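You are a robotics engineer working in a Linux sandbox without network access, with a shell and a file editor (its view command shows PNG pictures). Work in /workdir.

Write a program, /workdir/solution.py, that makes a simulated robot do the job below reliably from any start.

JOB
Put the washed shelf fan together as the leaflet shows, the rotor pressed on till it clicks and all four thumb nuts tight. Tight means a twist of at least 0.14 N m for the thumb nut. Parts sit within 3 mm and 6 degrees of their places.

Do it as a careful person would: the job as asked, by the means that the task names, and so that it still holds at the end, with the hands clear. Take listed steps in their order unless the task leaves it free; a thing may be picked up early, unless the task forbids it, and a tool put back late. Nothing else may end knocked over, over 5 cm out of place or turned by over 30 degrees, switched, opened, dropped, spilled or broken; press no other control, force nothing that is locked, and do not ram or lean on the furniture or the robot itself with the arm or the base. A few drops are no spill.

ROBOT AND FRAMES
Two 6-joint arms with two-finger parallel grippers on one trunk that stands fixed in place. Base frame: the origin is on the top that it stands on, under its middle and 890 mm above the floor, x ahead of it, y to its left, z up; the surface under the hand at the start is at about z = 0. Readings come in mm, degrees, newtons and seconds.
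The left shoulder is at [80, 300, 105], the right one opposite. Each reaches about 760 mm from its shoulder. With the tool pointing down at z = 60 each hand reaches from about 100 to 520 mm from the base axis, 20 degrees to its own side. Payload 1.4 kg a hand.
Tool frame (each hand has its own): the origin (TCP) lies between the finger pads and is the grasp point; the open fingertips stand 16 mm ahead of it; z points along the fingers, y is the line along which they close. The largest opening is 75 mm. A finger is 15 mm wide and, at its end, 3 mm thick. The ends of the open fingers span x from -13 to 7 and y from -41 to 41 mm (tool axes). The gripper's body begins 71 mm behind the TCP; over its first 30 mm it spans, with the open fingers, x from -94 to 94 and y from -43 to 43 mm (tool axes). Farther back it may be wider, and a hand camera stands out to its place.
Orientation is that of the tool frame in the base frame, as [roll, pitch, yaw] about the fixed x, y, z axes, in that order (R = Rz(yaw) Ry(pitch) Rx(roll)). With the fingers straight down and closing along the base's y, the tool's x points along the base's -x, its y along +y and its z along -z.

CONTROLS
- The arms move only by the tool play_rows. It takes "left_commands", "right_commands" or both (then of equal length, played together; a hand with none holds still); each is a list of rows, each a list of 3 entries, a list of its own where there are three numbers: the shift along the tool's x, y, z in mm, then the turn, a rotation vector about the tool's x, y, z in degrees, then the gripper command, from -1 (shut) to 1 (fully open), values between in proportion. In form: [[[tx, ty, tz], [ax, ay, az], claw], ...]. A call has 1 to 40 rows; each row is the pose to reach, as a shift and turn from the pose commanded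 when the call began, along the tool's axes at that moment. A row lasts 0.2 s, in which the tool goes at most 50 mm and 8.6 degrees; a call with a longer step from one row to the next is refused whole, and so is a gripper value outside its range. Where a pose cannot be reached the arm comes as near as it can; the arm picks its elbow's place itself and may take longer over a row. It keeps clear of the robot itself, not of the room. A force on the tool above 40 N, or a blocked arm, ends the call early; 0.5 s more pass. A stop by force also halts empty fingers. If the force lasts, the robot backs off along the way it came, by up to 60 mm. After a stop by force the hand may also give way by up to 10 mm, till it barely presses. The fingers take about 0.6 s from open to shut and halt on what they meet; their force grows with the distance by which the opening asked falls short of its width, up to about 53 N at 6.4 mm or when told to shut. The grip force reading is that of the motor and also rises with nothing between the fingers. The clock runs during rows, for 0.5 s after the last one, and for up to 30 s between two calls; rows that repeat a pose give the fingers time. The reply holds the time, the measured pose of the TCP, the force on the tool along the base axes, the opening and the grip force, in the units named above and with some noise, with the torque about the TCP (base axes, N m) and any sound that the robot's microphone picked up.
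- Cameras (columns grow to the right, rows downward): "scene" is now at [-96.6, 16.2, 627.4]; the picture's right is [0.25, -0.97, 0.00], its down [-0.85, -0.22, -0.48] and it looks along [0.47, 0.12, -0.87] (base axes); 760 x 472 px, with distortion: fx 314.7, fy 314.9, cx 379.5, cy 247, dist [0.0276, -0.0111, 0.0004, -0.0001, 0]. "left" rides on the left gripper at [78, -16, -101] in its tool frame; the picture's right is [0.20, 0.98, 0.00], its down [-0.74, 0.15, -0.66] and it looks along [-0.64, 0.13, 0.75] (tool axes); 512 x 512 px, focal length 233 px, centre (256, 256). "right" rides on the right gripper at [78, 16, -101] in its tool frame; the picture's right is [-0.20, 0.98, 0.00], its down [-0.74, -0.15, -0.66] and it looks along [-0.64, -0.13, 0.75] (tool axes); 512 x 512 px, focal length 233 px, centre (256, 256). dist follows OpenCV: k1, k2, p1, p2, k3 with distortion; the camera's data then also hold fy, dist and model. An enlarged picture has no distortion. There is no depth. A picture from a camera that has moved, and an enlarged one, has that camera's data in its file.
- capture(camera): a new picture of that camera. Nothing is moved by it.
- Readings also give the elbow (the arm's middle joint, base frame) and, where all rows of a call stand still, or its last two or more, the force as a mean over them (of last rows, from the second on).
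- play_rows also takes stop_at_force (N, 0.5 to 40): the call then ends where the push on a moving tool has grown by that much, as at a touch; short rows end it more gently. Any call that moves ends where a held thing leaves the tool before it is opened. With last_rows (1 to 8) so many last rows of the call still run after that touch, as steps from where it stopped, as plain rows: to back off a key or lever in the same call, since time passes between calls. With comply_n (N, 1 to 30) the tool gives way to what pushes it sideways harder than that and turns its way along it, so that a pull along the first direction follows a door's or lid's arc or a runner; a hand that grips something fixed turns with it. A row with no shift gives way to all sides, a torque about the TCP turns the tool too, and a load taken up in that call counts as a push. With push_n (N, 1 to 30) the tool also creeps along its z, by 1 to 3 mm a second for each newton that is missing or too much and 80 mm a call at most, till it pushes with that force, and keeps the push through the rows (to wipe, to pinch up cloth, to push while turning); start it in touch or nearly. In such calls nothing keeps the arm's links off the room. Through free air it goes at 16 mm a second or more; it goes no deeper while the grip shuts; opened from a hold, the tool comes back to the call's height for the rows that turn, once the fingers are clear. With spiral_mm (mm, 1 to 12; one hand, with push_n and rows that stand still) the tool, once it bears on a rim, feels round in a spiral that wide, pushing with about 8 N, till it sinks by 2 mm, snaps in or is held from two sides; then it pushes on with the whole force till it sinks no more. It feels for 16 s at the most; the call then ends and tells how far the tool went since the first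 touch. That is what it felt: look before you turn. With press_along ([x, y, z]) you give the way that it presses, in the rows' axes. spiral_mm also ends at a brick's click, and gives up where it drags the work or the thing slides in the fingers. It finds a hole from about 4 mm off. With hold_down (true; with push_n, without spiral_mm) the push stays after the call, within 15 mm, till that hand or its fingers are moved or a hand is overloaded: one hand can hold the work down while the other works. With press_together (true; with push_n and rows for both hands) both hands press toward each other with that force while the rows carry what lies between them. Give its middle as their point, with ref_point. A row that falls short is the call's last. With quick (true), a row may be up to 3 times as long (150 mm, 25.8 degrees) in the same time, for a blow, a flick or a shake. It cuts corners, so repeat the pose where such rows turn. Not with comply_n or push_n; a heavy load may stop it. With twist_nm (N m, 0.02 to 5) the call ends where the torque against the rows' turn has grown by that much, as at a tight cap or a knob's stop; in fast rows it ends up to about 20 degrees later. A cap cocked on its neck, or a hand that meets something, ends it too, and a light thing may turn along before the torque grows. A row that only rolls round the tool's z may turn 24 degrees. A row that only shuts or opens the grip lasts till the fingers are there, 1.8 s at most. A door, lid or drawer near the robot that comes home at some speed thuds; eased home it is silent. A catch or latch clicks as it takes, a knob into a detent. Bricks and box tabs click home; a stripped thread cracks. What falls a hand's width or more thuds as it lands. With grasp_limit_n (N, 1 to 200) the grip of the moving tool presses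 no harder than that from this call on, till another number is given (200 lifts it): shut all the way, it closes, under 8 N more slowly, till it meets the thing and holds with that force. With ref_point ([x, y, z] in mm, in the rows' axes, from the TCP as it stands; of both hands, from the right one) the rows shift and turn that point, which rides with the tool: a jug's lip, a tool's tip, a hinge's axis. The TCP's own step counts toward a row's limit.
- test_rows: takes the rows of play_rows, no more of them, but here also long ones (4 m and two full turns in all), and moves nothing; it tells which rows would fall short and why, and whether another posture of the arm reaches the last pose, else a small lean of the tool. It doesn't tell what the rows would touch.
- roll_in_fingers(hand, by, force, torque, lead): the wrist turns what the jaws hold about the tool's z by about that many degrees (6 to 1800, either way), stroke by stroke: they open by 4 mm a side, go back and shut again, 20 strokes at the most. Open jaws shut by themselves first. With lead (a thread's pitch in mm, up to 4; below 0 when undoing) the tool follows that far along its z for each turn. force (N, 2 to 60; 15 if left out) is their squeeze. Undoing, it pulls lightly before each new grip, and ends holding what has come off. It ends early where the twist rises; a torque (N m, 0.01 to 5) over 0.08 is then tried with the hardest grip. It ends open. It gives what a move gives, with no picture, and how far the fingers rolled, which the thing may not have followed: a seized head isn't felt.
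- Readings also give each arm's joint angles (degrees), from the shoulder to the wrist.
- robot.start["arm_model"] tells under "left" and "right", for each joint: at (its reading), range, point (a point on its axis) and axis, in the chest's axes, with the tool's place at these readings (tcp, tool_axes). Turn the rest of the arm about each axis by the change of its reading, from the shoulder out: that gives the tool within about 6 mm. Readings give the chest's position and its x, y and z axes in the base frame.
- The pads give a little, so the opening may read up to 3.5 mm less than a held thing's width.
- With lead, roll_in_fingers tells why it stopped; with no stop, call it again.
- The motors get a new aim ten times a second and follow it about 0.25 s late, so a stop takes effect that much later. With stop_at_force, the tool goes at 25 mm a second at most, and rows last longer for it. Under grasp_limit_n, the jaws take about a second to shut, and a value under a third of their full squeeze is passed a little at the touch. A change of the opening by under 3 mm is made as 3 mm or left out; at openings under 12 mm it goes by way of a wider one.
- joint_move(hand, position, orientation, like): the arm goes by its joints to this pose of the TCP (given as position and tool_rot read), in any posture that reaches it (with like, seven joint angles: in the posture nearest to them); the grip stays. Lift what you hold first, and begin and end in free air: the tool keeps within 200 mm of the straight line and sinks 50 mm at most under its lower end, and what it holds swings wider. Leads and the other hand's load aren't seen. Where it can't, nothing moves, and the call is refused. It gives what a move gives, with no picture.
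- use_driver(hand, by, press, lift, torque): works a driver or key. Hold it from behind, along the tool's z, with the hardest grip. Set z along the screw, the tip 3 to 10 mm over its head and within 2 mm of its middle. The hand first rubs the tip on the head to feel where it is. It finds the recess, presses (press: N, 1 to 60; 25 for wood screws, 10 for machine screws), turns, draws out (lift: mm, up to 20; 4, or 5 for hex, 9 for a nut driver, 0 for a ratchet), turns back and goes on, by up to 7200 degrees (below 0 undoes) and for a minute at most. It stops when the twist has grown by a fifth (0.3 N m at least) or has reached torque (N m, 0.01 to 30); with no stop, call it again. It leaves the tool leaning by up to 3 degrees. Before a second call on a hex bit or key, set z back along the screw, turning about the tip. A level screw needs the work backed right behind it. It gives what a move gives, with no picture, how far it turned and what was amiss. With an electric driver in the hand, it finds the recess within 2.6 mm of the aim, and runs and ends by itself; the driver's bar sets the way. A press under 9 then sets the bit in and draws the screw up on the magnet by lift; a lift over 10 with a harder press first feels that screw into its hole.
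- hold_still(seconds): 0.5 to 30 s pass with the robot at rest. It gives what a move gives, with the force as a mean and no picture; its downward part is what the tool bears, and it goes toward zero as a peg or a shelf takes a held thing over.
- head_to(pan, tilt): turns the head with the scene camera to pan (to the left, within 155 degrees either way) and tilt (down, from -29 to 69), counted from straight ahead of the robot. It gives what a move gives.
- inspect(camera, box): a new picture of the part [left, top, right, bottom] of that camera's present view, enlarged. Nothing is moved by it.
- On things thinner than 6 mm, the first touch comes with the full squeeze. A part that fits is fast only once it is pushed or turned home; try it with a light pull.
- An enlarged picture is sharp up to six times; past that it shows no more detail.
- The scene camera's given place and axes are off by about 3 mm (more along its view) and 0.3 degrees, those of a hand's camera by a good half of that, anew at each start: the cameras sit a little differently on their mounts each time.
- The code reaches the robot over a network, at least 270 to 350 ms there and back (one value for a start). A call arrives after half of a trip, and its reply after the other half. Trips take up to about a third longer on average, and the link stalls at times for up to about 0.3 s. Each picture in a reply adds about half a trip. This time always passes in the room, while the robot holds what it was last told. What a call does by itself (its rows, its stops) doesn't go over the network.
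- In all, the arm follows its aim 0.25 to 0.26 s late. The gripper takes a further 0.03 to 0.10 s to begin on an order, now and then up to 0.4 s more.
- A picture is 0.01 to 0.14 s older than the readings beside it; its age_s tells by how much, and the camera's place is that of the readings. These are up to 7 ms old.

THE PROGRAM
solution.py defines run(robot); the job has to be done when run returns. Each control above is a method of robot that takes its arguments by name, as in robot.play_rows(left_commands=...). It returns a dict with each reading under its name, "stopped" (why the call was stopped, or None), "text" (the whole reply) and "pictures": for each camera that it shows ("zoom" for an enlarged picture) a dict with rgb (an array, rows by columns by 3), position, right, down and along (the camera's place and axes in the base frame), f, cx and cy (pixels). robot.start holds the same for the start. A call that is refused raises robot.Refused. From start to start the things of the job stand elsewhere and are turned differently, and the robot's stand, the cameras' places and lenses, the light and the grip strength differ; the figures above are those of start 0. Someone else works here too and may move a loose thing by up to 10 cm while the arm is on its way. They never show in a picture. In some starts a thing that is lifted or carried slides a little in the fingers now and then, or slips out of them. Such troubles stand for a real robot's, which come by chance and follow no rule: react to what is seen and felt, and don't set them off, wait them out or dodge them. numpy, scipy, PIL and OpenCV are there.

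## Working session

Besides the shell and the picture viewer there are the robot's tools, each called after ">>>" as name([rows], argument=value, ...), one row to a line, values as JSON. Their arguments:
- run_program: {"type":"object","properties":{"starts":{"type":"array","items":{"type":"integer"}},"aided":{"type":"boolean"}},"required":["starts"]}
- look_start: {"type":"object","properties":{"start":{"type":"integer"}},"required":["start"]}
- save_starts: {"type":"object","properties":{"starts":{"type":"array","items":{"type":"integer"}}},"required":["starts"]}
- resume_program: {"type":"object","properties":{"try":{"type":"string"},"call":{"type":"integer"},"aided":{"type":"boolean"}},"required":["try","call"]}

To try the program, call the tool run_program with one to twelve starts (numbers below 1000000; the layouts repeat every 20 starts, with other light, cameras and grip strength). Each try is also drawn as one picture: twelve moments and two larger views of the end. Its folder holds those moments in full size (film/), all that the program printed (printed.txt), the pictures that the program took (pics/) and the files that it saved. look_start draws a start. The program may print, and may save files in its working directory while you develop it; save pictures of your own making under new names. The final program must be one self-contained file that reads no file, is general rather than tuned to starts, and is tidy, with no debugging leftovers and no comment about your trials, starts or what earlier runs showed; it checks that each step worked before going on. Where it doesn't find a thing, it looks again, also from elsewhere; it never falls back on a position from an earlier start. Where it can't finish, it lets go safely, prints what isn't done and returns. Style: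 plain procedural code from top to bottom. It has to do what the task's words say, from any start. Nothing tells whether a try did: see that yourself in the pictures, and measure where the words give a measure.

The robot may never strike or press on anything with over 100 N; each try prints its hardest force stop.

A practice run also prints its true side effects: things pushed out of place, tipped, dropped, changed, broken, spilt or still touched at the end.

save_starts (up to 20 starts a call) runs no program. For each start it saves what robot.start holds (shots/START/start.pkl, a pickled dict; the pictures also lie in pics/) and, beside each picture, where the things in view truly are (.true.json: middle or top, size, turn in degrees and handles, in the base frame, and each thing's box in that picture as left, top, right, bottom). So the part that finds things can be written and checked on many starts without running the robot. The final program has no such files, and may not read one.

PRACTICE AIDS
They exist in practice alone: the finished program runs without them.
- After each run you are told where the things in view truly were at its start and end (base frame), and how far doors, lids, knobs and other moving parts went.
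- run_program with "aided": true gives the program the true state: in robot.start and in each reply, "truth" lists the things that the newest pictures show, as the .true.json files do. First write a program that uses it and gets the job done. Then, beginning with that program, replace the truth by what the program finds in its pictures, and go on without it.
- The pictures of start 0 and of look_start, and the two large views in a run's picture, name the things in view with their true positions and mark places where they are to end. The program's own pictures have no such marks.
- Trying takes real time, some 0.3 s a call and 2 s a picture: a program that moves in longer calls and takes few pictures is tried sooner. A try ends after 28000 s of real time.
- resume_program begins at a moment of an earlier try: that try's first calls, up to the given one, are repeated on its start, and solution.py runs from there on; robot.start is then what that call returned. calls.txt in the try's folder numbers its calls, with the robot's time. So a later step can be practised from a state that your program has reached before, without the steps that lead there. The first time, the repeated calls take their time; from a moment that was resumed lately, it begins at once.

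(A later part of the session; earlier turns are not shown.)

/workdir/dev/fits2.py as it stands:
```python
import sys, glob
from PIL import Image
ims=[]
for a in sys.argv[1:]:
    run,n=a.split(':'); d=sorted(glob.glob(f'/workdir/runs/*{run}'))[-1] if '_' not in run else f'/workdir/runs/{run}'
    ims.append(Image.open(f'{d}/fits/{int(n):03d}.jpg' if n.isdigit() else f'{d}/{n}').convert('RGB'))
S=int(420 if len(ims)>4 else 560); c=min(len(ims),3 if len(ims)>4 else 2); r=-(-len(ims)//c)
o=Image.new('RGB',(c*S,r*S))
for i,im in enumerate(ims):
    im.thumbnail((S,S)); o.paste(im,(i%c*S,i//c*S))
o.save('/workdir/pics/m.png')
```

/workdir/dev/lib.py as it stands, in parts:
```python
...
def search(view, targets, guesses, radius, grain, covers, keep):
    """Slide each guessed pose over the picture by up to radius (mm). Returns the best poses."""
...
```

```bash
cd /workdir; for s in 102 119; do echo == $s; awk '/CKPT 4/{f=1} f' runs/029_start$s/log.txt | grep -v "settle\|stroke False" | cut -c1-170 | head -75; done
```

```text
== 102
CKPT 4 call 175
 175  337.0 PLAN nut left 0.6 [402.3 161.1  11.5] direct
 178  349.0       fit 60 nut 0.97 [-1.3  2.2  2.   0.2  1.3  0. ]
 178  349.0       fit 61 nut 0.60 [ 1.   2.1 -5.2 -0.3  1.3 -0. ]
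 178  349.0       fit 62 nut 0.55 [-5.7 -2.2  2.1  0.5 -4.2 -0. ]
 178  349.0      nut shares [0.97, 0.6, 0.55]
 180  352.2       fit 63 nut 0.91 [-0.4 -1.4 -0.5 -0.3  1.5  0. ]
 180  352.2       fit 64 nut 0.59 [-0.  -1.3 -2.6  0.2  1.3 -0. ]
 180  352.2       fit 65 nut 0.61 [-2.2  1.3  0.7  1.  -2.5  0. ]
 180  352.2      nut shares [0.91, 0.59, 0.61]
 183  357.3    grasp error [-2.4  0.2 -1.4  0.  -0.4 -0. ]
 186  360.9       fit 66 nut 0.97 [0.8 0.3 0.9 0.5 0.2 0. ]
 186  360.9    held 19.2 [ 2.4 -0.1  1.1 -0.3  0.8  0. ]
 188  365.3       fit 67 fil+gua+hou 0.45 [-2.   4.3  1.8  0.9  0.2 -0.9]
 189  365.3       fit 68 fil+gua+hou 0.46 [-1.9  3.6  1.2  1.  -0.3  2.7]
 189  365.3    anchor left [-1.7  3.7  1.2  1.  -0.4 -0.3] bias [-1.1  3.  -3.8  3.2 -0.8 -2.5]
 191  370.3       fit 69 fil+gua+hou 0.61 [ 1.4 -1.3 -0.  -0.8  0.8 -0.5]
 191  370.3    anchor left [ 1.4 -1.3 -0.  -0.8  0.8 -0.5] bias [-0.5  2.  -2.5  2.8  0.5 -1.6]
 192  370.3       fit 70 nut 0.98 [-0.   0.   0.1  0.  -0.1  0. ]
 197  379.2    gate 64 [0. 0.] [-0.7  0.1] 56.8 [ 2.3 -3.7  0. ]
 199  382.0       touch 3 1.9 [-1.2  1.   0.4]
 200  383.4       touch 7 5.9 [ 2.8 -2.8  5.5]
 201  384.7    rests [-0.8 -0.6 -0.9 -0.2 -0.2 -0.1]
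 205  393.0       fit 71 fil+gua+hou 0.56 [-3.1  3.9 -3.  -0.3  2.1  0.3]
 205  393.0    anchor left [-3.1  3.9 -3.  -0.3  2.1  0.3] bias [ 0.7  1.1 -2.3  2.1  2.1 -0.8]
 206  393.0       fit 72 nut 0.91 [-0.3 -0.5  5.1  0.6 -1.8 -0. ]
 206  393.0    seen nut 0.91 [-0.3  0.1 58.1] [-0.5 -0.5 59.1] 1.9
 209  400.6    stroke True False 40 [ 0.7 -1.1 62. ] [0. 0. 0.] [-1.9  1.6  0.1] 0.04 18.8 -0.48
 233  488.5    stroke True False 40 [-0.1 -3.3 63.8] [-4.9 -5.7  0. ] [ 1.2 -0.8 -0.2] 0.38 19.2 -2.57
 236  492.2       fit 73 fil+gua+hou 0.59 [-1.2 -3.2  0.5 -1.   0.2 -0.4]
 236  492.2    anchor left [-1.2 -3.2  0.5 -1.   0.2 -0.4] bias [ 0.8  1.5 -3.3  3.   3.  -0.4]
 237  492.2       fit 74 nut 0.95 [-0.5 -0.2  0.6  1.  -1.5 -0. ]
 237  492.2    seen nut 0.95 [-0.1  0.1 53.4] [-0.7 -0.3 54.6] 1.8
 237  492.2 MISHAP nut the nut isn't down on the guard
 241  500.0       fit 75 fil+gua+hou 0.56 [ 1.3  2.7 -0.   1.  -0.2  0.2]
 241  500.0    anchor left [ 1.3  2.7 -0.   1.  -0.2  0.2] bias [ 0.6  0.9 -1.9  1.8  2.1 -0.8]
 242  500.0       fit 76 nut 0.92 [-0.4 -0.7  0.7  0.1 -1.3 -0. ]
 242  500.0    seen nut 0.92 [-0.3  0.1 53.4] [-0.6 -0.7 54.7] 1.3
 245  507.4    stroke True False 35 [ 1.6 -1.6 62.4] [0. 0. 0.] [-1.2  0.5  0.4] 0.35 19.2 -2.98
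 247  512.0    stroke True False 35 [ 1.5 -1.7 65.1] [0. 0. 0.] [-3.5  2.5  0.7] 0.37 19.2 -2.95
 250  515.7       fit 77 fil+gua+hou 0.58 [-1.  -2.7  0.2 -0.9  0.1 -0.4]
 250  515.7    anchor left [-1.  -2.7  0.2 -0.9  0.1 -0.4] bias [ 0.8  1.5 -3.2  3.   2.9 -0.3]
 251  515.7       fit 78 nut 0.91 [-0.6  0.   0.5  1.  -1.5 -0. ]
 251  515.7    seen nut 0.91 [-0.2  0.3 53.4] [-0.8 -0.1 54.5] 1.8
 251  515.7 MISHAP nut the nut isn't down on the guard
 255  523.6       fit 79 fil+gua+hou 0.55 [ 1.4  2.6  0.   0.9 -0.1  0.4]
 255  523.6    anchor left [ 1.4  2.6  0.   0.9 -0.1  0.4] bias [ 0.7  0.9 -1.9  1.8  2.2 -0.8]
 256  523.6       fit 80 nut 0.92 [-0.3 -0.6  0.5 -0.  -1.7 -0. ]
 256  523.6    seen nut 0.92 [-0.3  0.1 53.3] [-0.6 -0.6 54.5] 1.7
 259  531.2    stroke True False 35 [ 1.7 -1.5 63.8] [0. 0. 0.] [-5.   4.5  0.3] 0.38 19.2 -2.96
 261  535.8    stroke True False 35 [ 2.8 -1.1 64.3] [0. 0. 0.] [-2.2  2.4 -0.4] 0.38 18.8 -2.83
 264  539.4       fit 81 fil+gua+hou 0.61 [-0.7 -2.7  0.4 -0.8  0.2 -0.5]
 264  539.4    anchor left [-0.7 -2.7  0.4 -0.8  0.2 -0.5] bias [ 0.8  1.2 -2.6  2.7  3.  -0.2]
 265  539.4       fit 82 nut 0.93 [-0.7  0.1  0.6  1.  -1.7 -0. ]
 265  539.4    seen nut 0.93 [-0.2  0.4 53.4] [-0.9 -0.1 54.6] 2.0
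 265  539.4 MISHAP nut the nut isn't down on the guard
 272  550.4       fit 83 fil+gua+hou 0.50 [-4.7  2.   6.7  0.5 -0.3 -1.2]
 272  550.4    survey [('nut', array([541., 181.,  -0.]), 0), ('nut', array([426., 262.,  16.]), 180)]
 274  559.4       fit 84 fil+gua+hou 0.46 [ 0.4 -2.4  6.  -0.3 -1.   4.7]
 274  559.4    anchor left [ 0.3 -2.4  6.  -0.3 -1.   1.7] bias [ 0.2  2.  -2.6  2.8  1.9 -2.4]
 276  566.4       fit 85 fil+gua+hou 0.55 [-3.4  6.3 -4.7  0.7  1.3 -0.2]
 276  566.4    anchor left [-3.4  6.3 -4.7  0.7  1.3 -0.2] bias [ 0.8  1.4 -2.8  2.2  2.1 -1.6]
 277  566.4       fit 86 nut 0.91 [-0.3 -0.3  0.4  0.5 -2.   0. ]
 277  566.4    seen nut 0.91 [-0.4  0.1 53.5] [-0.6 -0.4 54.4] 2.1
 280  574.1    stroke True False 35 [ 1.4 -1.8 62.6] [0. 0. 0.] [-2.6  2.   0. ] 0.36 19.0 -2.96
 282  578.7    stroke True False 35 [ 1.7 -1.4 62.5] [0. 0. 0.] [-3.5  2.4  0.5] 0.4 18.8 -3.04
 285  582.6       fit 87 fil+gua+hou 0.60 [-1.3 -2.1 -0.3 -0.8  0.2 -0.3]
 285  582.6    anchor left [-1.3 -2.1 -0.3 -0.8  0.2 -0.3] bias [ 0.9  2.1 -4.4  3.4  2.9 -1.2]
 286  582.6       fit 88 nut 0.88 [-0.4  0.1  0.4  1.5 -1.6 -0. ]
 286  582.6    seen nut 0.88 [-0.1  0.2 53.5] [-0.6 -0.1 54.4] 2.2
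 286  582.6 MISHAP nut the nut isn't down on the guard
 290  590.5       fit 89 fil+gua+hou 0.55 [ 1.7  2.   0.9  0.8 -0.3  0.4]
 290  590.5    anchor left [ 1.7  2.   0.9  0.8 -0.3  0.4] bias [ 0.8  1.6 -3.   2.2  2.1 -1.7]
 291  590.5       fit 90 nut 0.91 [-0.2 -0.7  0.4  0.2 -2.1 -0. ]
 291  590.5    seen nut 0.91 [-0.2  0.1 53.2] [-0.5 -0.7 54.4] 2.1
== 119
CKPT 4 call 169
 169  323.2 PLAN nut left 0.5 [444.9 217.   11.5] direct
 172  334.9       fit 59 nut 0.98 [ 1.8  3.3 -0.9  0.6  0.9  0. ]
 172  334.9       fit 60 nut 0.60 [-2.1  3.1 -2.1 -0.5  1.2 -0. ]
 172  334.9       fit 61 nut 0.57 [ -3.5  -2.9  17.6 178.6  -0.    5.6]
 172  334.9      nut shares [0.98, 0.6, 0.57]
 175  339.1       fit 62 nut 0.94 [ 0.1 -1.2  0.4  0.3  1.3  0. ]
 175  339.1       fit 63 nut 0.62 [-0.7 -1.3 -3.2 -0.2  1.2 -0. ]
 175  339.1       fit 64 nut 0.63 [-3.3  1.4  0.3  2.3 -2.5  0. ]
 175  339.1      nut shares [0.94, 0.62, 0.63]
 177  342.7    grasp error [ 0.  -0.3  0.1  0.   0.1 -0.1]
 180  346.2       fit 65 nut 0.87 [-0.6  0.2  0.4  0.2  0.4 -0. ]
 180  346.2    held 19.0 [ 0.6 -0.4 -0.6  0.1  0.2 -0. ]
 182  350.4       fit 66 fil+gua+hou 0.62 [ 1.8  1.1 -0.   0.2  0.  -0.6]
 182  350.4    anchor left [ 1.8  1.1 -0.   0.2  0.  -0.6] bias [ 0.7 -0.4  1.3  0.9 -0.4  2.9]
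 184  352.9       fit 67 fil+gua+hou 0.65 [-1.2 -0.5 -0.1  0.   0.2 -0.2]
 184  352.9    anchor left [-1.2 -0.5 -0.1  0.   0.2 -0.2] bias [ 0.6 -0.6  1.5  0.7 -0.2  2.9]
 185  352.9       fit 68 nut 0.94 [ 0.2  0.1 -0.2  0.1 -0.2  0. ]
 188  358.9    gate 64 [0. 0.] [-0.1 -0.3] 64.1 [ 3.3 -2.7  3.5]
 189  361.1    gate 64 [0.4 1.8] [-2.4  1. ] 57.0 [ 1.9 -2.7  0.5]
 191  363.8       touch 3 2.7 [-2.8  2.7  2.4]
 192  365.2       touch 7 6.8 [ 2.4 -1.3  5.4]
 193  366.4    rests [-2.5 -0.1  0.2 -0.   0.2 -0.1]
 197  374.7       fit 69 fil+gua+hou 0.62 [-1.1  2.1 -2.1 -0.3  1.2  0.8]
 197  374.7    anchor left [-1.1  2.1 -2.1 -0.3  1.2  0.8] bias [ 1.3 -0.7  0.8  0.7  0.7  2.9]
 198  374.7       fit 70 nut 0.91 [-0.4 -1.2  4.7  0.4 -1.1 -0. ]
 198  374.7    seen nut 0.91 [-0.1  0.  56.7] [-0.6 -1.3 58.7] 1.2
 201  382.1    stroke True False 40 [-0.2 -1.9 66.4] [0. 0. 0.] [-2.   2.5  1.8] 0.08 19.0 -0.64
 225  468.8    stroke True False 40 [ 0.1 -3.  64.4] [-4.3 -3.6  0. ] [-3.2  2.4  1. ] 0.2 18.8 -1.58
 228  472.5       fit 71 fil+gua+hou 0.63 [-0.6 -2.4  1.3 -0.9  0.1 -0.9]
 228  472.5    anchor left [-0.6 -2.4  1.3 -0.9  0.1 -0.9] bias [ 1.5 -0.5  0.6  1.4  1.6  3.9]
 229  472.5       fit 72 nut 0.94 [-0.9 -0.8  0.5  0.9 -0.9 -0. ]
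 229  472.5    seen nut 0.94 [ 0.1 -0.2 52.5] [-1.  -0.9 54.5] 1.2
 229  472.5 MISHAP nut the nut isn't down on the guard
 233  480.0       fit 73 fil+gua+hou 0.64 [ 0.6  1.8 -0.8  0.4 -0.4  0.5]
 233  480.0    anchor left [ 0.6  1.8 -0.8  0.4 -0.4  0.5] bias [ 1.4  0.  -0.2  1.6  1.   3.2]
 234  480.0       fit 74 nut 0.90 [-0.1 -1.3 -0.2  0.7 -1.2  0. ]
 234  480.0    seen nut 0.9 [ 0.2 -0.1 51.6] [-0.2 -1.4 53.8] 1.4
 237  487.4    stroke True False 40 [ 1.2 -2.6 63.3] [0. 0. 0.] [-2.3  3.  -0.1] 0.2 19.0 -1.86
 239  492.0    stroke True False 40 [ 1.2 -2.6 64.5] [0. 0. 0.] [-3.6  2.2 -0.2] 0.16 19.0 -1.6
 241  496.9    [play_rows] stopped in row 9 (left hand): the held thing left the tool; the commanded pose is now the measured one []
 241  496.9 MISHAP nut the nut isn't between the fingers
 246  506.9       fit 75 fil+gua+hou 0.62 [-0.6  1.  -0.   0.2  0.1  0.6]
 246  506.9    anchor left [-0.6  1.  -0.   0.2  0.1  0.6] bias [ 1.3  0.3 -0.6  1.5  0.8  2.6]
 247  506.9       fit 76 nut 0.93 [-0.4 -1.  -0.4  0.4 -1.4 -0. ]
 247  506.9    seen nut 0.93 [-0.2  0.1 51.7] [-0.6 -1.  53.6] 1.4
 249  513.1    stroke True False 40 [ 2.7 -3.5 64.1] [0. 0. 0.] [-1.7  2.  -0.4] 0.21 19.1 -2.0
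 251  517.7    stroke True False 40 [ 1.9 -3.9 64.4] [0. 0. 0.] [-1.7  2.1  0.7] 0.2 19.0 -1.84
 253  522.3    stroke True False 40 [ 3.6 -3.3 65.5] [0. 0. 0.] [0.5 0.5 1.1] 0.22 19.1 -1.7
 255  526.9    stroke True False 40 [ 2.8 -3.4 64.9] [0. 0. 0.] [-0.7  1.1  0.1] 0.25 19.1 -1.77
 258  530.6       fit 77 fil+gua+hou 0.65 [ 0.2 -2.2  0.3 -0.6  0.3 -1.2]
 258  530.6    anchor left [ 0.2 -2.2  0.3 -0.6  0.3 -1.2] bias [ 1.5 -0.5  0.6  1.4  1.6  3.9]
 259  530.6       fit 78 nut 0.94 [-0.9 -0.7  0.1  1.  -0.7  0. ]
 259  530.6    seen nut 0.94 [ 0.1 -0.2 52.2] [-1.  -0.9 54.1] 1.2
 259  530.6 MISHAP nut the nut isn't down on the guard
 266  541.5       fit 79 fil+gua+hou 0.54 [ 3.1  0.2 -4.8 -0.2  0.2 -0.8]
 266  541.5    survey [('nut', array([455., 115.,  12.]), 0), ('nut', array([418.,  68.,  12.]), 0)]
 268  550.3       fit 80 fil+gua+hou 0.52 [-1.1  1.7  4.8  0.7 -0.4  4.5]
 268  550.3    anchor left [-1.   1.7  4.8  0.7 -0.4  1.5] bias [ 0.9 -0.7  2.  -0.1  0.3  2.2]
 270  557.4       fit 81 fil+gua+hou 0.59 [-1.6  1.  -4.  -0.5  0.4 -0. ]
 270  557.4    anchor left [-1.6  1.  -4.  -0.5  0.4 -0. ] bias [ 1.3 -0.  -0.3  1.5  0.9  2.6]
 271  557.4       fit 82 nut 0.93 [-0.4 -1.4  0.2  0.3 -1.  -0. ]
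 271  557.4    seen nut 0.93 [ 0.  -0.  51.7] [-0.5 -1.4 54.2] 1.0
 273  563.6    stroke True False 40 [ 1.6 -2.  65.5] [0. 0. 0.] [-3.3  2.   1.1] 0.29 19.1 -2.1
 275  568.3    stroke True False 40 [ 1.2 -2.4 64.6] [0. 0. 0.] [-0.8  0.9  0.5] 0.22 19.1 -1.97
 278  572.0       fit 83 fil+gua+hou 0.66 [-0.4 -1.6  0.8 -0.6  0.  -0.5]
 278  572.0    anchor left [-0.4 -1.6  0.8 -0.6  0.  -0.5] bias [ 1.4  0.3 -0.8  2.1  1.5  3.2]
 279  572.0       fit 84 nut 0.93 [-0.9 -0.7  0.2  1.2 -0.3 -0. ]
 279  572.0    seen nut 0.93 [ 0.1 -0.2 52.3] [-1.  -0.8 54.2] 1.2
 279  572.0 MISHAP nut the nut isn't down on the guard
 283  579.6       fit 85 fil+gua+hou 0.65 [ 0.8  1.7 -0.4  0.6 -0.1  0.6]
 283  579.6    anchor left [ 0.8  1.7 -0.4  0.6 -0.1  0.6] bias [ 1.4  0.1 -0.4  1.5  1.   2.5]
 284  579.6       fit 86 nut 0.90 [-0.3 -1.4  0.1  0.6 -0.7 -0. ]
 284  579.6    seen nut 0.9 [ 0.1 -0.  51.7] [-0.4 -1.5 54.1] 0.9
 286  585.9    stroke True False 40 [ 1.3 -2.3 63.5] [0. 0. 0.] [-3.7  3.3 -1.9] 0.23 19.1 -1.84
```

```bash
cd /workdir; for s in 114 109 111; do echo == $s; grep -B9 -A2 "MISHAP" runs/029_start$s/log.txt | cut -c1-170 | head -60; done
```

```text
== 114
 141  240.9    gate 64 [0. 0.] [ 0.8 -0.4] 58.6 [ 0.4 -0.4  0.6]
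 143  243.5       touch 3 2.5 [ 0.8 -0.5  2.1]
 144  244.9       touch 7 6.4 [ 3.  -2.8  5.5]
 145  246.2    rests [ 0.6 -0.  -0.3 -0.1 -0.3  0.1]
 149  254.0       fit 56 fil+gua+hou 0.65 [ 2.2  1.2 -0.6  0.4  0.6  0. ]
 149  254.0    anchor left [ 2.2  1.2 -0.6  0.4  0.6  0. ] bias [ 2.1 -1.6  2.7 -3.6  2.2  4.5]
 150  254.0       fit 57 nut 0.96 [ 0.   0.5  2.  -0.5 -0.1 -0. ]
 150  254.0    seen nut 0.96 [-0.3  0.2 56.7] [ 0.   0.6 56. ] 0.5
 151  263.4    [play_rows] None ['right hand out of reach, approached as far as the arm can: row 32 (row 32: the arm would meet the other arm; short by 9.0 mm and 3.0 deg
 151  263.4 MISHAP nut a place is out of reach
 153  265.6    [play_rows] None ['left hand out of reach, approached as far as the arm can: row 1 (row 1: the arm would meet the other arm; short by 6.0 mm and 1.0 degree
 153  265.6 MISHAP nut a place is out of reach
 156  274.6    [play_rows] None ['the left forearm leant on something, up to 5 N']
 158  281.5       fit 58 fil+gua+hou 0.58 [-3.5  2.4 -1.9  1.1  0.5  0.1]
--
 170  317.8    stroke False False 200 [-3.5 -0.5 62.8] [-1.9 -1.8  0. ] [1.5 4.  1.1] 0.05 18.8 0.28
 172  325.2    stroke False False 200 [-3.3 -0.5 61.2] [-2.1 -1.8  0. ] [1.4 3.8 0.7] 0.02 19.1 0.27
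 174  332.4    stroke False False 200 [-3.9 -0.4 62.3] [-1.9 -1.8  0. ] [ 1.   4.8 -0.2] 0.04 19.1 0.3
 176  339.6    stroke False False 200 [-3.8 -0.9 62.9] [-2.3 -1.8  0. ] [2.9 3.4 0.8] 0.03 18.8 0.07
 178  347.0    stroke False False 200 [-4.1 -0.9 63.1] [-2.3 -2.1  0. ] [2.4 3.1 1.5] 0.07 19.1 0.22
 180  354.9    stroke False False 200 [-4.8 -0.  62.9] [-2.6 -2.3  0. ] [2.4 2.8 0.7] 0.06 19.1 0.32
 182  362.3    stroke False False 200 [-4.6 -0.7 61.9] [-3.2 -1.7  0. ] [ 0.5  3.3 -0.6] 0.06 18.8 0.2
 184  369.7    stroke False False 200 [-2.8 -0.8 63.3] [-3.2 -1.9  0. ] [3.5 4.5 0.8] 0.42 18.8 2.67
 185  371.1    [play_rows] None ["right hand out of reach, approached as far as the arm can: row 1 (row 1: the arm can't take that pose from this posture; short by 0.0 mm
 185  371.1 MISHAP nut a place is out of reach
 192  381.6       fit 60 fil+gua+hou 0.71 [-3.8  1.4  5.5 -0.2 -0.1 -0.5]
 192  381.6    survey [('nut', array([454., 269.,  12.]), 0), ('nut', array([497., 276.,  12.]), 0), ('nut', array([417., 158.,  12.]), 0)]
== 109
CKPT 2 call 81
  81  127.8 PLAN guard right 1.3 [ 379.9 -145.8   12. ] direct
  84  138.8       fit 36 fil+hou 0.78 [ 8.3  3.6  3.3 -0.6 -0.6  1.3]
  84  138.8    anchor right [ 8.5  3.2  3.3 -0.6 -0.5 -1.7] bias [ 0.  -3.4  6.5 -3.3 -1.2 -1.4]
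  86  142.2       fit 37 fil+hou 0.77 [-2.6  0.8  0.1 -0.1  0.1  0. ]
  86  142.2    anchor right [-2.6  0.8  0.1 -0.1  0.1  0. ] bias [-0.3 -3.5  6.6 -3.5 -1.3 -1.7]
  88  144.4       fit 38 fil+hou 0.79 [-0.2 -0.4  0.3  0.   0.   0. ]
  88  144.4    anchor right [-0.2 -0.4  0.3  0.   0.   0. ] bias [-0.3 -3.4  6.5 -3.5 -1.3 -1.7]
  90  148.5       fit 39 gua 0.40 [-13.2  15.8   5.1   0.7   4.    5.6]
  90  148.5 MISHAP guard the guard isn't where it was
  95  160.5       fit 40 fil+gua+hou 0.42 [ 0.4  0.6 -0.6  0.1  0.2  0.1]
 100  167.0       fit 41 gua 0.82 [-0.2  2.4  2.1 -0.1  0.1 22.8]
 100  167.0    survey [('nut', array([379., 300.,  12.]), 0), ('nut', array([294., 258.,  12.]), 0), ('nut', array([373., 182.,  12.]), 0), ('nut', array([454.,   4.,  12
 100  167.0 PLAN guard right 1.4 [ 379.9 -145.8   12. ] direct
 102  175.1       fit 42 fil+hou 0.87 [ 2.5 -0.3 -0.7  0.4 -0.1 -0. ]
 102  175.1    anchor right [ 2.5 -0.3 -0.7  0.4 -0.1 -0. ] bias [ 0.1 -3.1  5.8 -2.8 -1.1 -1.4]
 104  177.5       fit 43 fil+hou 0.85 [-2.2  1.2  0.2  0.1 -0.1  0.3]
 104  177.5    anchor right [-2.2  1.2  0.2  0.1 -0.1  0.3] bias [-0.3 -2.8  5.4 -2.5 -1.1 -1.4]
 106  181.6       fit 44 gua 0.13 [-19.8  24.3  10.5  -1.5  -0.2  -0.3]
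 106  181.6 MISHAP guard the guard isn't where it was
 111  193.6       fit 45 fil+gua+hou 0.44 [ 1.3  1.4 -0.5  0.   0.2  0.3]
 116  200.1       fit 46 gua 0.85 [ 0.2  0.4  2.  -0.   0.1 24.4]
== 111
 119  195.8       fit 51 nut 0.52 [ -4.1   3.3  18.2 160.6   0.4   2.4]
 119  195.8      nut shares [0.98, 0.61, 0.52]
 120  198.1       settle [-0.7  0.2  0.9] [ 0.  -0.2 -0. ]
 120  198.1    grasp error [ 0.6  0.2 -0.9 -0.  -0.2  0. ]
 123  201.6       fit 52 nut 0.69 [-0.6 -0.  -0.2 -0.1  0.6 -0. ]
 123  201.6    held 19.1 [-0.9 -0.2 -0.   0.   0.4 -0.1]
 125  206.5       fit 53 fil+gua+hou 0.46 [-2.3 -1.1 -0.6 -0.2 -0.2  0.1]
 125  206.5    anchor left [-2.3 -1.1 -0.6 -0.2 -0.2  0.1] bias [ 0.8  1.  -1.4  0.  -1.3  0.3]
 127  209.2       fit 54 fil+gua+hou 0.43 [-0.6 -1.5  1.  -0.8  0.  -0.1]
 127  209.2 MISHAP nut the hand's camera doesn't find the fan
 130  217.3       touch -4 -0.7 [0.2 1.  0.6]
 131  218.7       touch 0 0.2 [ 1.4 -0.5  1.2]
--
 255  524.8    stroke False False 200 [-4.4  3.9 64.5] [-5.2  2.6  0. ] [ 5.1 -3.7  1.9] 0.01 19.1 -0.57
 257  532.1    stroke False False 200 [-5.4  1.4 64.8] [-5.5  2.4  0. ] [ 0.6 -1.2  0.2] 0.16 18.7 -1.62
 259  539.7    stroke False False 200 [-5.6  0.7 64.9] [-6.4  0.7  0. ] [ 4.8 -3.5  1.5] 0.15 18.9 -1.35
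 261  547.0    stroke False False 200 [-6.1  0.5 64.6] [-6.8 -0.3  0. ] [ 2.4 -1.   1.1] 0.18 18.9 -1.93
 263  553.2    stroke True False 40 [-0.9 -1.  63.6] [-7.2 -0.8  0. ] [-2.9  2.1  0.2] 0.4 18.9 -2.54
 266  556.8       fit 83 fil+gua+hou 0.60 [-1.9 -3.7  2.7 -1.8  0.3  0. ]
 266  556.8    anchor left [-1.9 -3.7  2.7 -1.8  0.3  0. ] bias [ 1.9 -1.1  0.7 -0.6  0.8  2.2]
 267  556.8       fit 84 nut 0.95 [-0.1 -0.3  0.   1.  -1.   0. ]
 267  556.8    seen nut 0.95 [ 0.1 -0.1 53.4] [-0.2 -0.4 54. ] 1.4
 267  556.8 MISHAP nut the nut isn't down on the guard
 271  564.2       fit 85 fil+gua+hou 0.60 [ 1.9  3.1 -2.1  1.2 -0.7 -0.1]
 271  564.2    anchor left [ 1.9  3.1 -2.1  1.2 -0.7 -0.1] bias [ 1.4 -1.1  0.7 -0.6 -0.6  1.7]
--
 346  743.0    held 18.7 [-1.6  0.1 -0.7 -0.  -0.4  0.1]
 348  751.9       touch -4 -0.1 [-0.4  0.6  0.8]
 349  753.3       touch 0 -0.4 [-1.1 -0.2  0.1]
 350  754.7       touch 4 3.4 [-0.2  0.5  3.5]
 353  759.1 PLAN nut left 6.0 [214.5 -70.9  22. ] [204.4  -5.7  32.4]
 356  773.1       fit 110 nut 0.40 [12.2 -7.8  3.5 -1.6 -4.1  0. ]
 356  773.1       fit 111 nut 0.42 [-23.4 -13.8  -4.2  -1.6  -1.   -0. ]
 356  773.1       fit 112 nut 0.35 [  -2.1    7.1   -0.2 -164.2   -0.2    1.2]
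 356  773.1      nut shares [0.4, 0.42, 0.35]
 356  773.1 MISHAP nut the nut isn't where it was
 360  782.4       fit 113 fil+gua+hou 0.45 [-2.  -7.1  1.6  1.2 -1.4 -0.3]
 360  782.4    anchor left [-2.  -7.1  1.6  1.2 -1.4 -0.3] bias [ 0.  -0.3  0.8 -0.9 -2.   0.8]
```

```bash
cd /workdir; python - <<'E'
import glob,re
import numpy as np
rows=[]
for f in sorted(glob.glob('runs/02[79]_start*/log.txt')):
    L=open(f).read().splitlines()
    stroked=False;pre=None
    for l in L:
        if ' stroke ' in l: stroked=True
        m=re.search(r'seen nut ([\d.]+) \[(.*?)\] \[(.*?)\] ([\d.]+)',l)
        if m and float(m[1])>0.5:
            a=np.array(m[2].split(),float);b=np.array(m[3].split(),float)
            if stroked: rows.append((f[9:17],pre,a[2],b[2],float(m[4]))); stroked=False
            else: pre=(a[2],b[2])
pre=np.array([r[1] for r in rows]); post=np.array([r[2:4] for r in rows])
first=pre[:,1]>55.2
print(len(rows),first.sum())
for n,v in (('pre nearest',pre[first,0]),('pre middle',pre[first,1]),('post nearest',post[:,0]),('post middle',post[:,1]),('drop nearest',(pre-post)[first,0]),('drop middle',(pre-post)[first,1])):
    print(n,np.percentile(v,[0,2,10,50,90,98,100]).round(1))
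print(np.sort(pre[:,1]).round(1))
E
sed -n '/ 141  240.9/,/ 160 /p' runs/029_start114/log.txt | cut -c1-420 | tail -22; grep -A12 " 185  371.1" runs/029_start114/log.txt | cut -c1-520 | head -30
```

```text
105 88
pre nearest [54.5 54.7 55.4 57.2 58.1 58.9 59.2]
pre middle [55.3 55.4 55.6 56.6 57.3 58.8 59.1]
post nearest [49.2 50.  50.9 52.4 53.5 54.1 54.3]
post middle [50.2 50.7 51.1 52.  54.2 54.6 54.6]
drop nearest [0.5 2.5 3.5 4.7 6.1 6.7 7.5]
drop middle [2.2 2.9 3.6 4.6 5.5 6.  6.1]
[53.7 53.8 53.8 53.9 54.  54.1 54.2 54.3 54.3 54.3 54.4 54.4 54.4 54.5
 54.7 54.7 55.1 55.3 55.3 55.4 55.4 55.4 55.6 55.6 55.6 55.6 55.6 55.7
 55.8 55.8 55.9 55.9 55.9 56.  56.  56.  56.  56.  56.1 56.1 56.2 56.2
 56.2 56.3 56.3 56.3 56.3 56.3 56.3 56.4 56.4 56.4 56.5 56.5 56.5 56.5
 56.5 56.5 56.6 56.6 56.6 56.6 56.6 56.6 56.7 56.7 56.7 56.7 56.7 56.7
 56.7 56.7 56.8 56.8 56.8 56.8 56.8 56.8 56.8 56.8 56.8 56.8 56.8 56.9
 56.9 57.  57.  57.  57.  57.  57.1 57.1 57.2 57.2 57.2 57.3 57.3 57.4
 57.4 57.4 57.4 57.5 58.7 58.9 59.1]
 141  240.9    gate 64 [0. 0.] [ 0.8 -0.4] 58.6 [ 0.4 -0.4  0.6]
 143  243.5       touch 3 2.5 [ 0.8 -0.5  2.1]
 144  244.9       touch 7 6.4 [ 3.  -2.8  5.5]
 145  246.2    rests [ 0.6 -0.  -0.3 -0.1 -0.3  0.1]
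 149  254.0       fit 56 fil+gua+hou 0.65 [ 2.2  1.2 -0.6  0.4  0.6  0. ]
 149  254.0    anchor left [ 2.2  1.2 -0.6  0.4  0.6  0. ] bias [ 2.1 -1.6  2.7 -3.6  2.2  4.5]
 150  254.0       fit 57 nut 0.96 [ 0.   0.5  2.  -0.5 -0.1 -0. ]
 150  254.0    seen nut 0.96 [-0.3  0.2 56.7] [ 0.   0.6 56. ] 0.5
 151  263.4    [play_rows] None ['right hand out of reach, approached as far as the arm can: row 32 (row 32: the arm would meet the other arm; short by 9.0 mm and 3.0 degrees)', 'the left forearm leant on something, up to 6 N']
 151  263.4 MISHAP nut a place is out of reach
 153  265.6    [play_rows] None ['left hand out of reach, approached as far as the arm can: row 1 (row 1: the arm would meet the other arm; short by 6.0 mm and 1.0 degrees)']
 153  265.6 MISHAP nut a place is out of reach
 156  274.6    [play_rows] None ['the left forearm leant on something, up to 5 N']
 158  281.5       fit 58 fil+gua+hou 0.58 [-3.5  2.4 -1.9  1.1  0.5  0.1]
 158  281.5    anchor right [-3.5  2.4 -1.9  1.1  0.5  0.1] bias [-0.2 -0.   0.5  0.9  1.3  2.7]
 159  281.5       fit 59 nut 0.92 [ 0.2 -0.1  3.1 -0.4 -0.4 -0. ]
 159  281.5    seen nut 0.92 [ 0.   0.1 56.9] [ 0.2 -0.  57.1] 0.5
 160  285.2       settle [-4.6  1.5 -3.7] [-0.2  0.6  0.7]
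 185  371.1    [play_rows] None ["right hand out of reach, approached as far as the arm can: row 1 (row 1: the arm can't take that pose from this posture; short by 0.0 mm and 3.0 degrees)"]
 185  371.1 MISHAP nut a place is out of reach
 192  381.6       fit 60 fil+gua+hou 0.71 [-3.8  1.4  5.5 -0.2 -0.1 -0.5]
 192  381.6    survey [('nut', array([454., 269.,  12.]), 0), ('nut', array([497., 276.,  12.]), 0), ('nut', array([417., 158.,  12.]), 0)]
 194  390.7       fit 61 fil+gua+hou 0.54 [ 3.8 -2.5  1.4 -0.4 -0.8  2.8]
 194  390.7    anchor right [ 3.6 -2.7  1.4 -0.4 -0.7 -0.2] bias [-0.1  0.1  0.6  0.8  0.4  2.8]
 196  397.1       fit 62 fil+gua+hou 0.64 [-3.8  2.6 -1.4  0.3  0.7  0.4]
 196  397.1    anchor right [-3.8  2.6 -1.4  0.3  0.7  0.4] bias [-0.2 -0.1  0.7  0.7  1.2  3.2]
 197  397.1       fit 63 nut 0.91 [-0.4  0.2 -2.2 -1.  -0.   0. ]
 197  397.1    seen nut 0.91 [ 0.1  0.1 52.6] [-0.4  0.4 51.8] 1.0
 198  401.0       settle [0.3 0.1 2.1] [ 0.2 -0.1 -0.4]
 199  402.2       settle [-0.5 -1.2 -2.3] [-0.4  0.2 -0.1]
 200  404.6    stroke True False 40 [-0.9 -0.  62. ] [0. 0. 0.] [-1.9 -1.8 -1.3] 0.24 18.8 1.72
 202  409.3    stroke True False 40 [-0.8 -0.3 62.7] [0. 0. 0.] [-1.3 -0.6  0.2] 0.22 19.1 1.73
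```

```bash
cd /workdir; python dev/fits2.py start109:39 start109:44 start111:53 start111:54 start102:73 start102:67; grep -A14 " 116  200.1" runs/029_start109/log.txt | cut -c1-200
```

```text
 116  200.1       fit 46 gua 0.85 [ 0.2  0.4  2.  -0.   0.1 24.4]
 116  200.1    survey [('nut', array([379., 300.,  12.]), 0), ('nut', array([294., 258.,  12.]), 0), ('nut', array([373., 182.,  12.]), 0), ('nut', array([454.,   4.,  12.]), 0), ('guard', array([326.
 116  200.1 PLAN guard left 1.0 [325.6 -94.2  12. ] direct
 118  207.0       fit 47 fil+hou 0.78 [ 0.7  0.1 -0.4  0.   0.2  0.4]
 118  207.0    anchor left [ 0.7  0.1 -0.4  0.   0.2  0.4] bias [ 0.8 -0.7  0.9 -0.5  0.5  5.1]
 120  209.4       fit 48 fil+hou 0.77 [-0.4 -0.3 -0.2 -0.   0.  -0.1]
 120  209.4    anchor left [-0.4 -0.3 -0.2 -0.   0.  -0.1] bias [ 0.7 -0.6  0.9 -0.4  0.5  5.1]
 122  213.3       fit 49 gua 0.82 [-1.   1.   5.5 -0.5  0.7  3.8]
 123  215.6       settle [-0.   1.2 -0.1] [-0.1 -0.1 -0. ]
 124  215.6       fit 50 gua 0.81 [-1.   1.1 -0.6  0.   0.  -0.1]
 125  217.7       settle [ 0.5 -0.8  1.2] [-0.1  0.   0.2]
 126  218.9       settle [ 0.3  0.1 -1. ] [-0.1 -0.  -0.1]
 126  218.9    grasp error [ 0.1  0.3  1.   0.  -0.1  0.1]
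 129  222.9       fit 51 gua 0.85 [ 0.7  0.1  0.3  0.1 -0.2  0. ]
 129  222.9    held 29.7 [-1.7 -0.1 -1.2 -0.1  0.1 -0.2]
 131  226.7       fit 52 gua 0.77 [ 0.9  0.6 -0.2  0.1 -0.3  0.1]
 132  228.6       settle [-0.8  0.2  0.8] [0.1 0.2 0.1]
```

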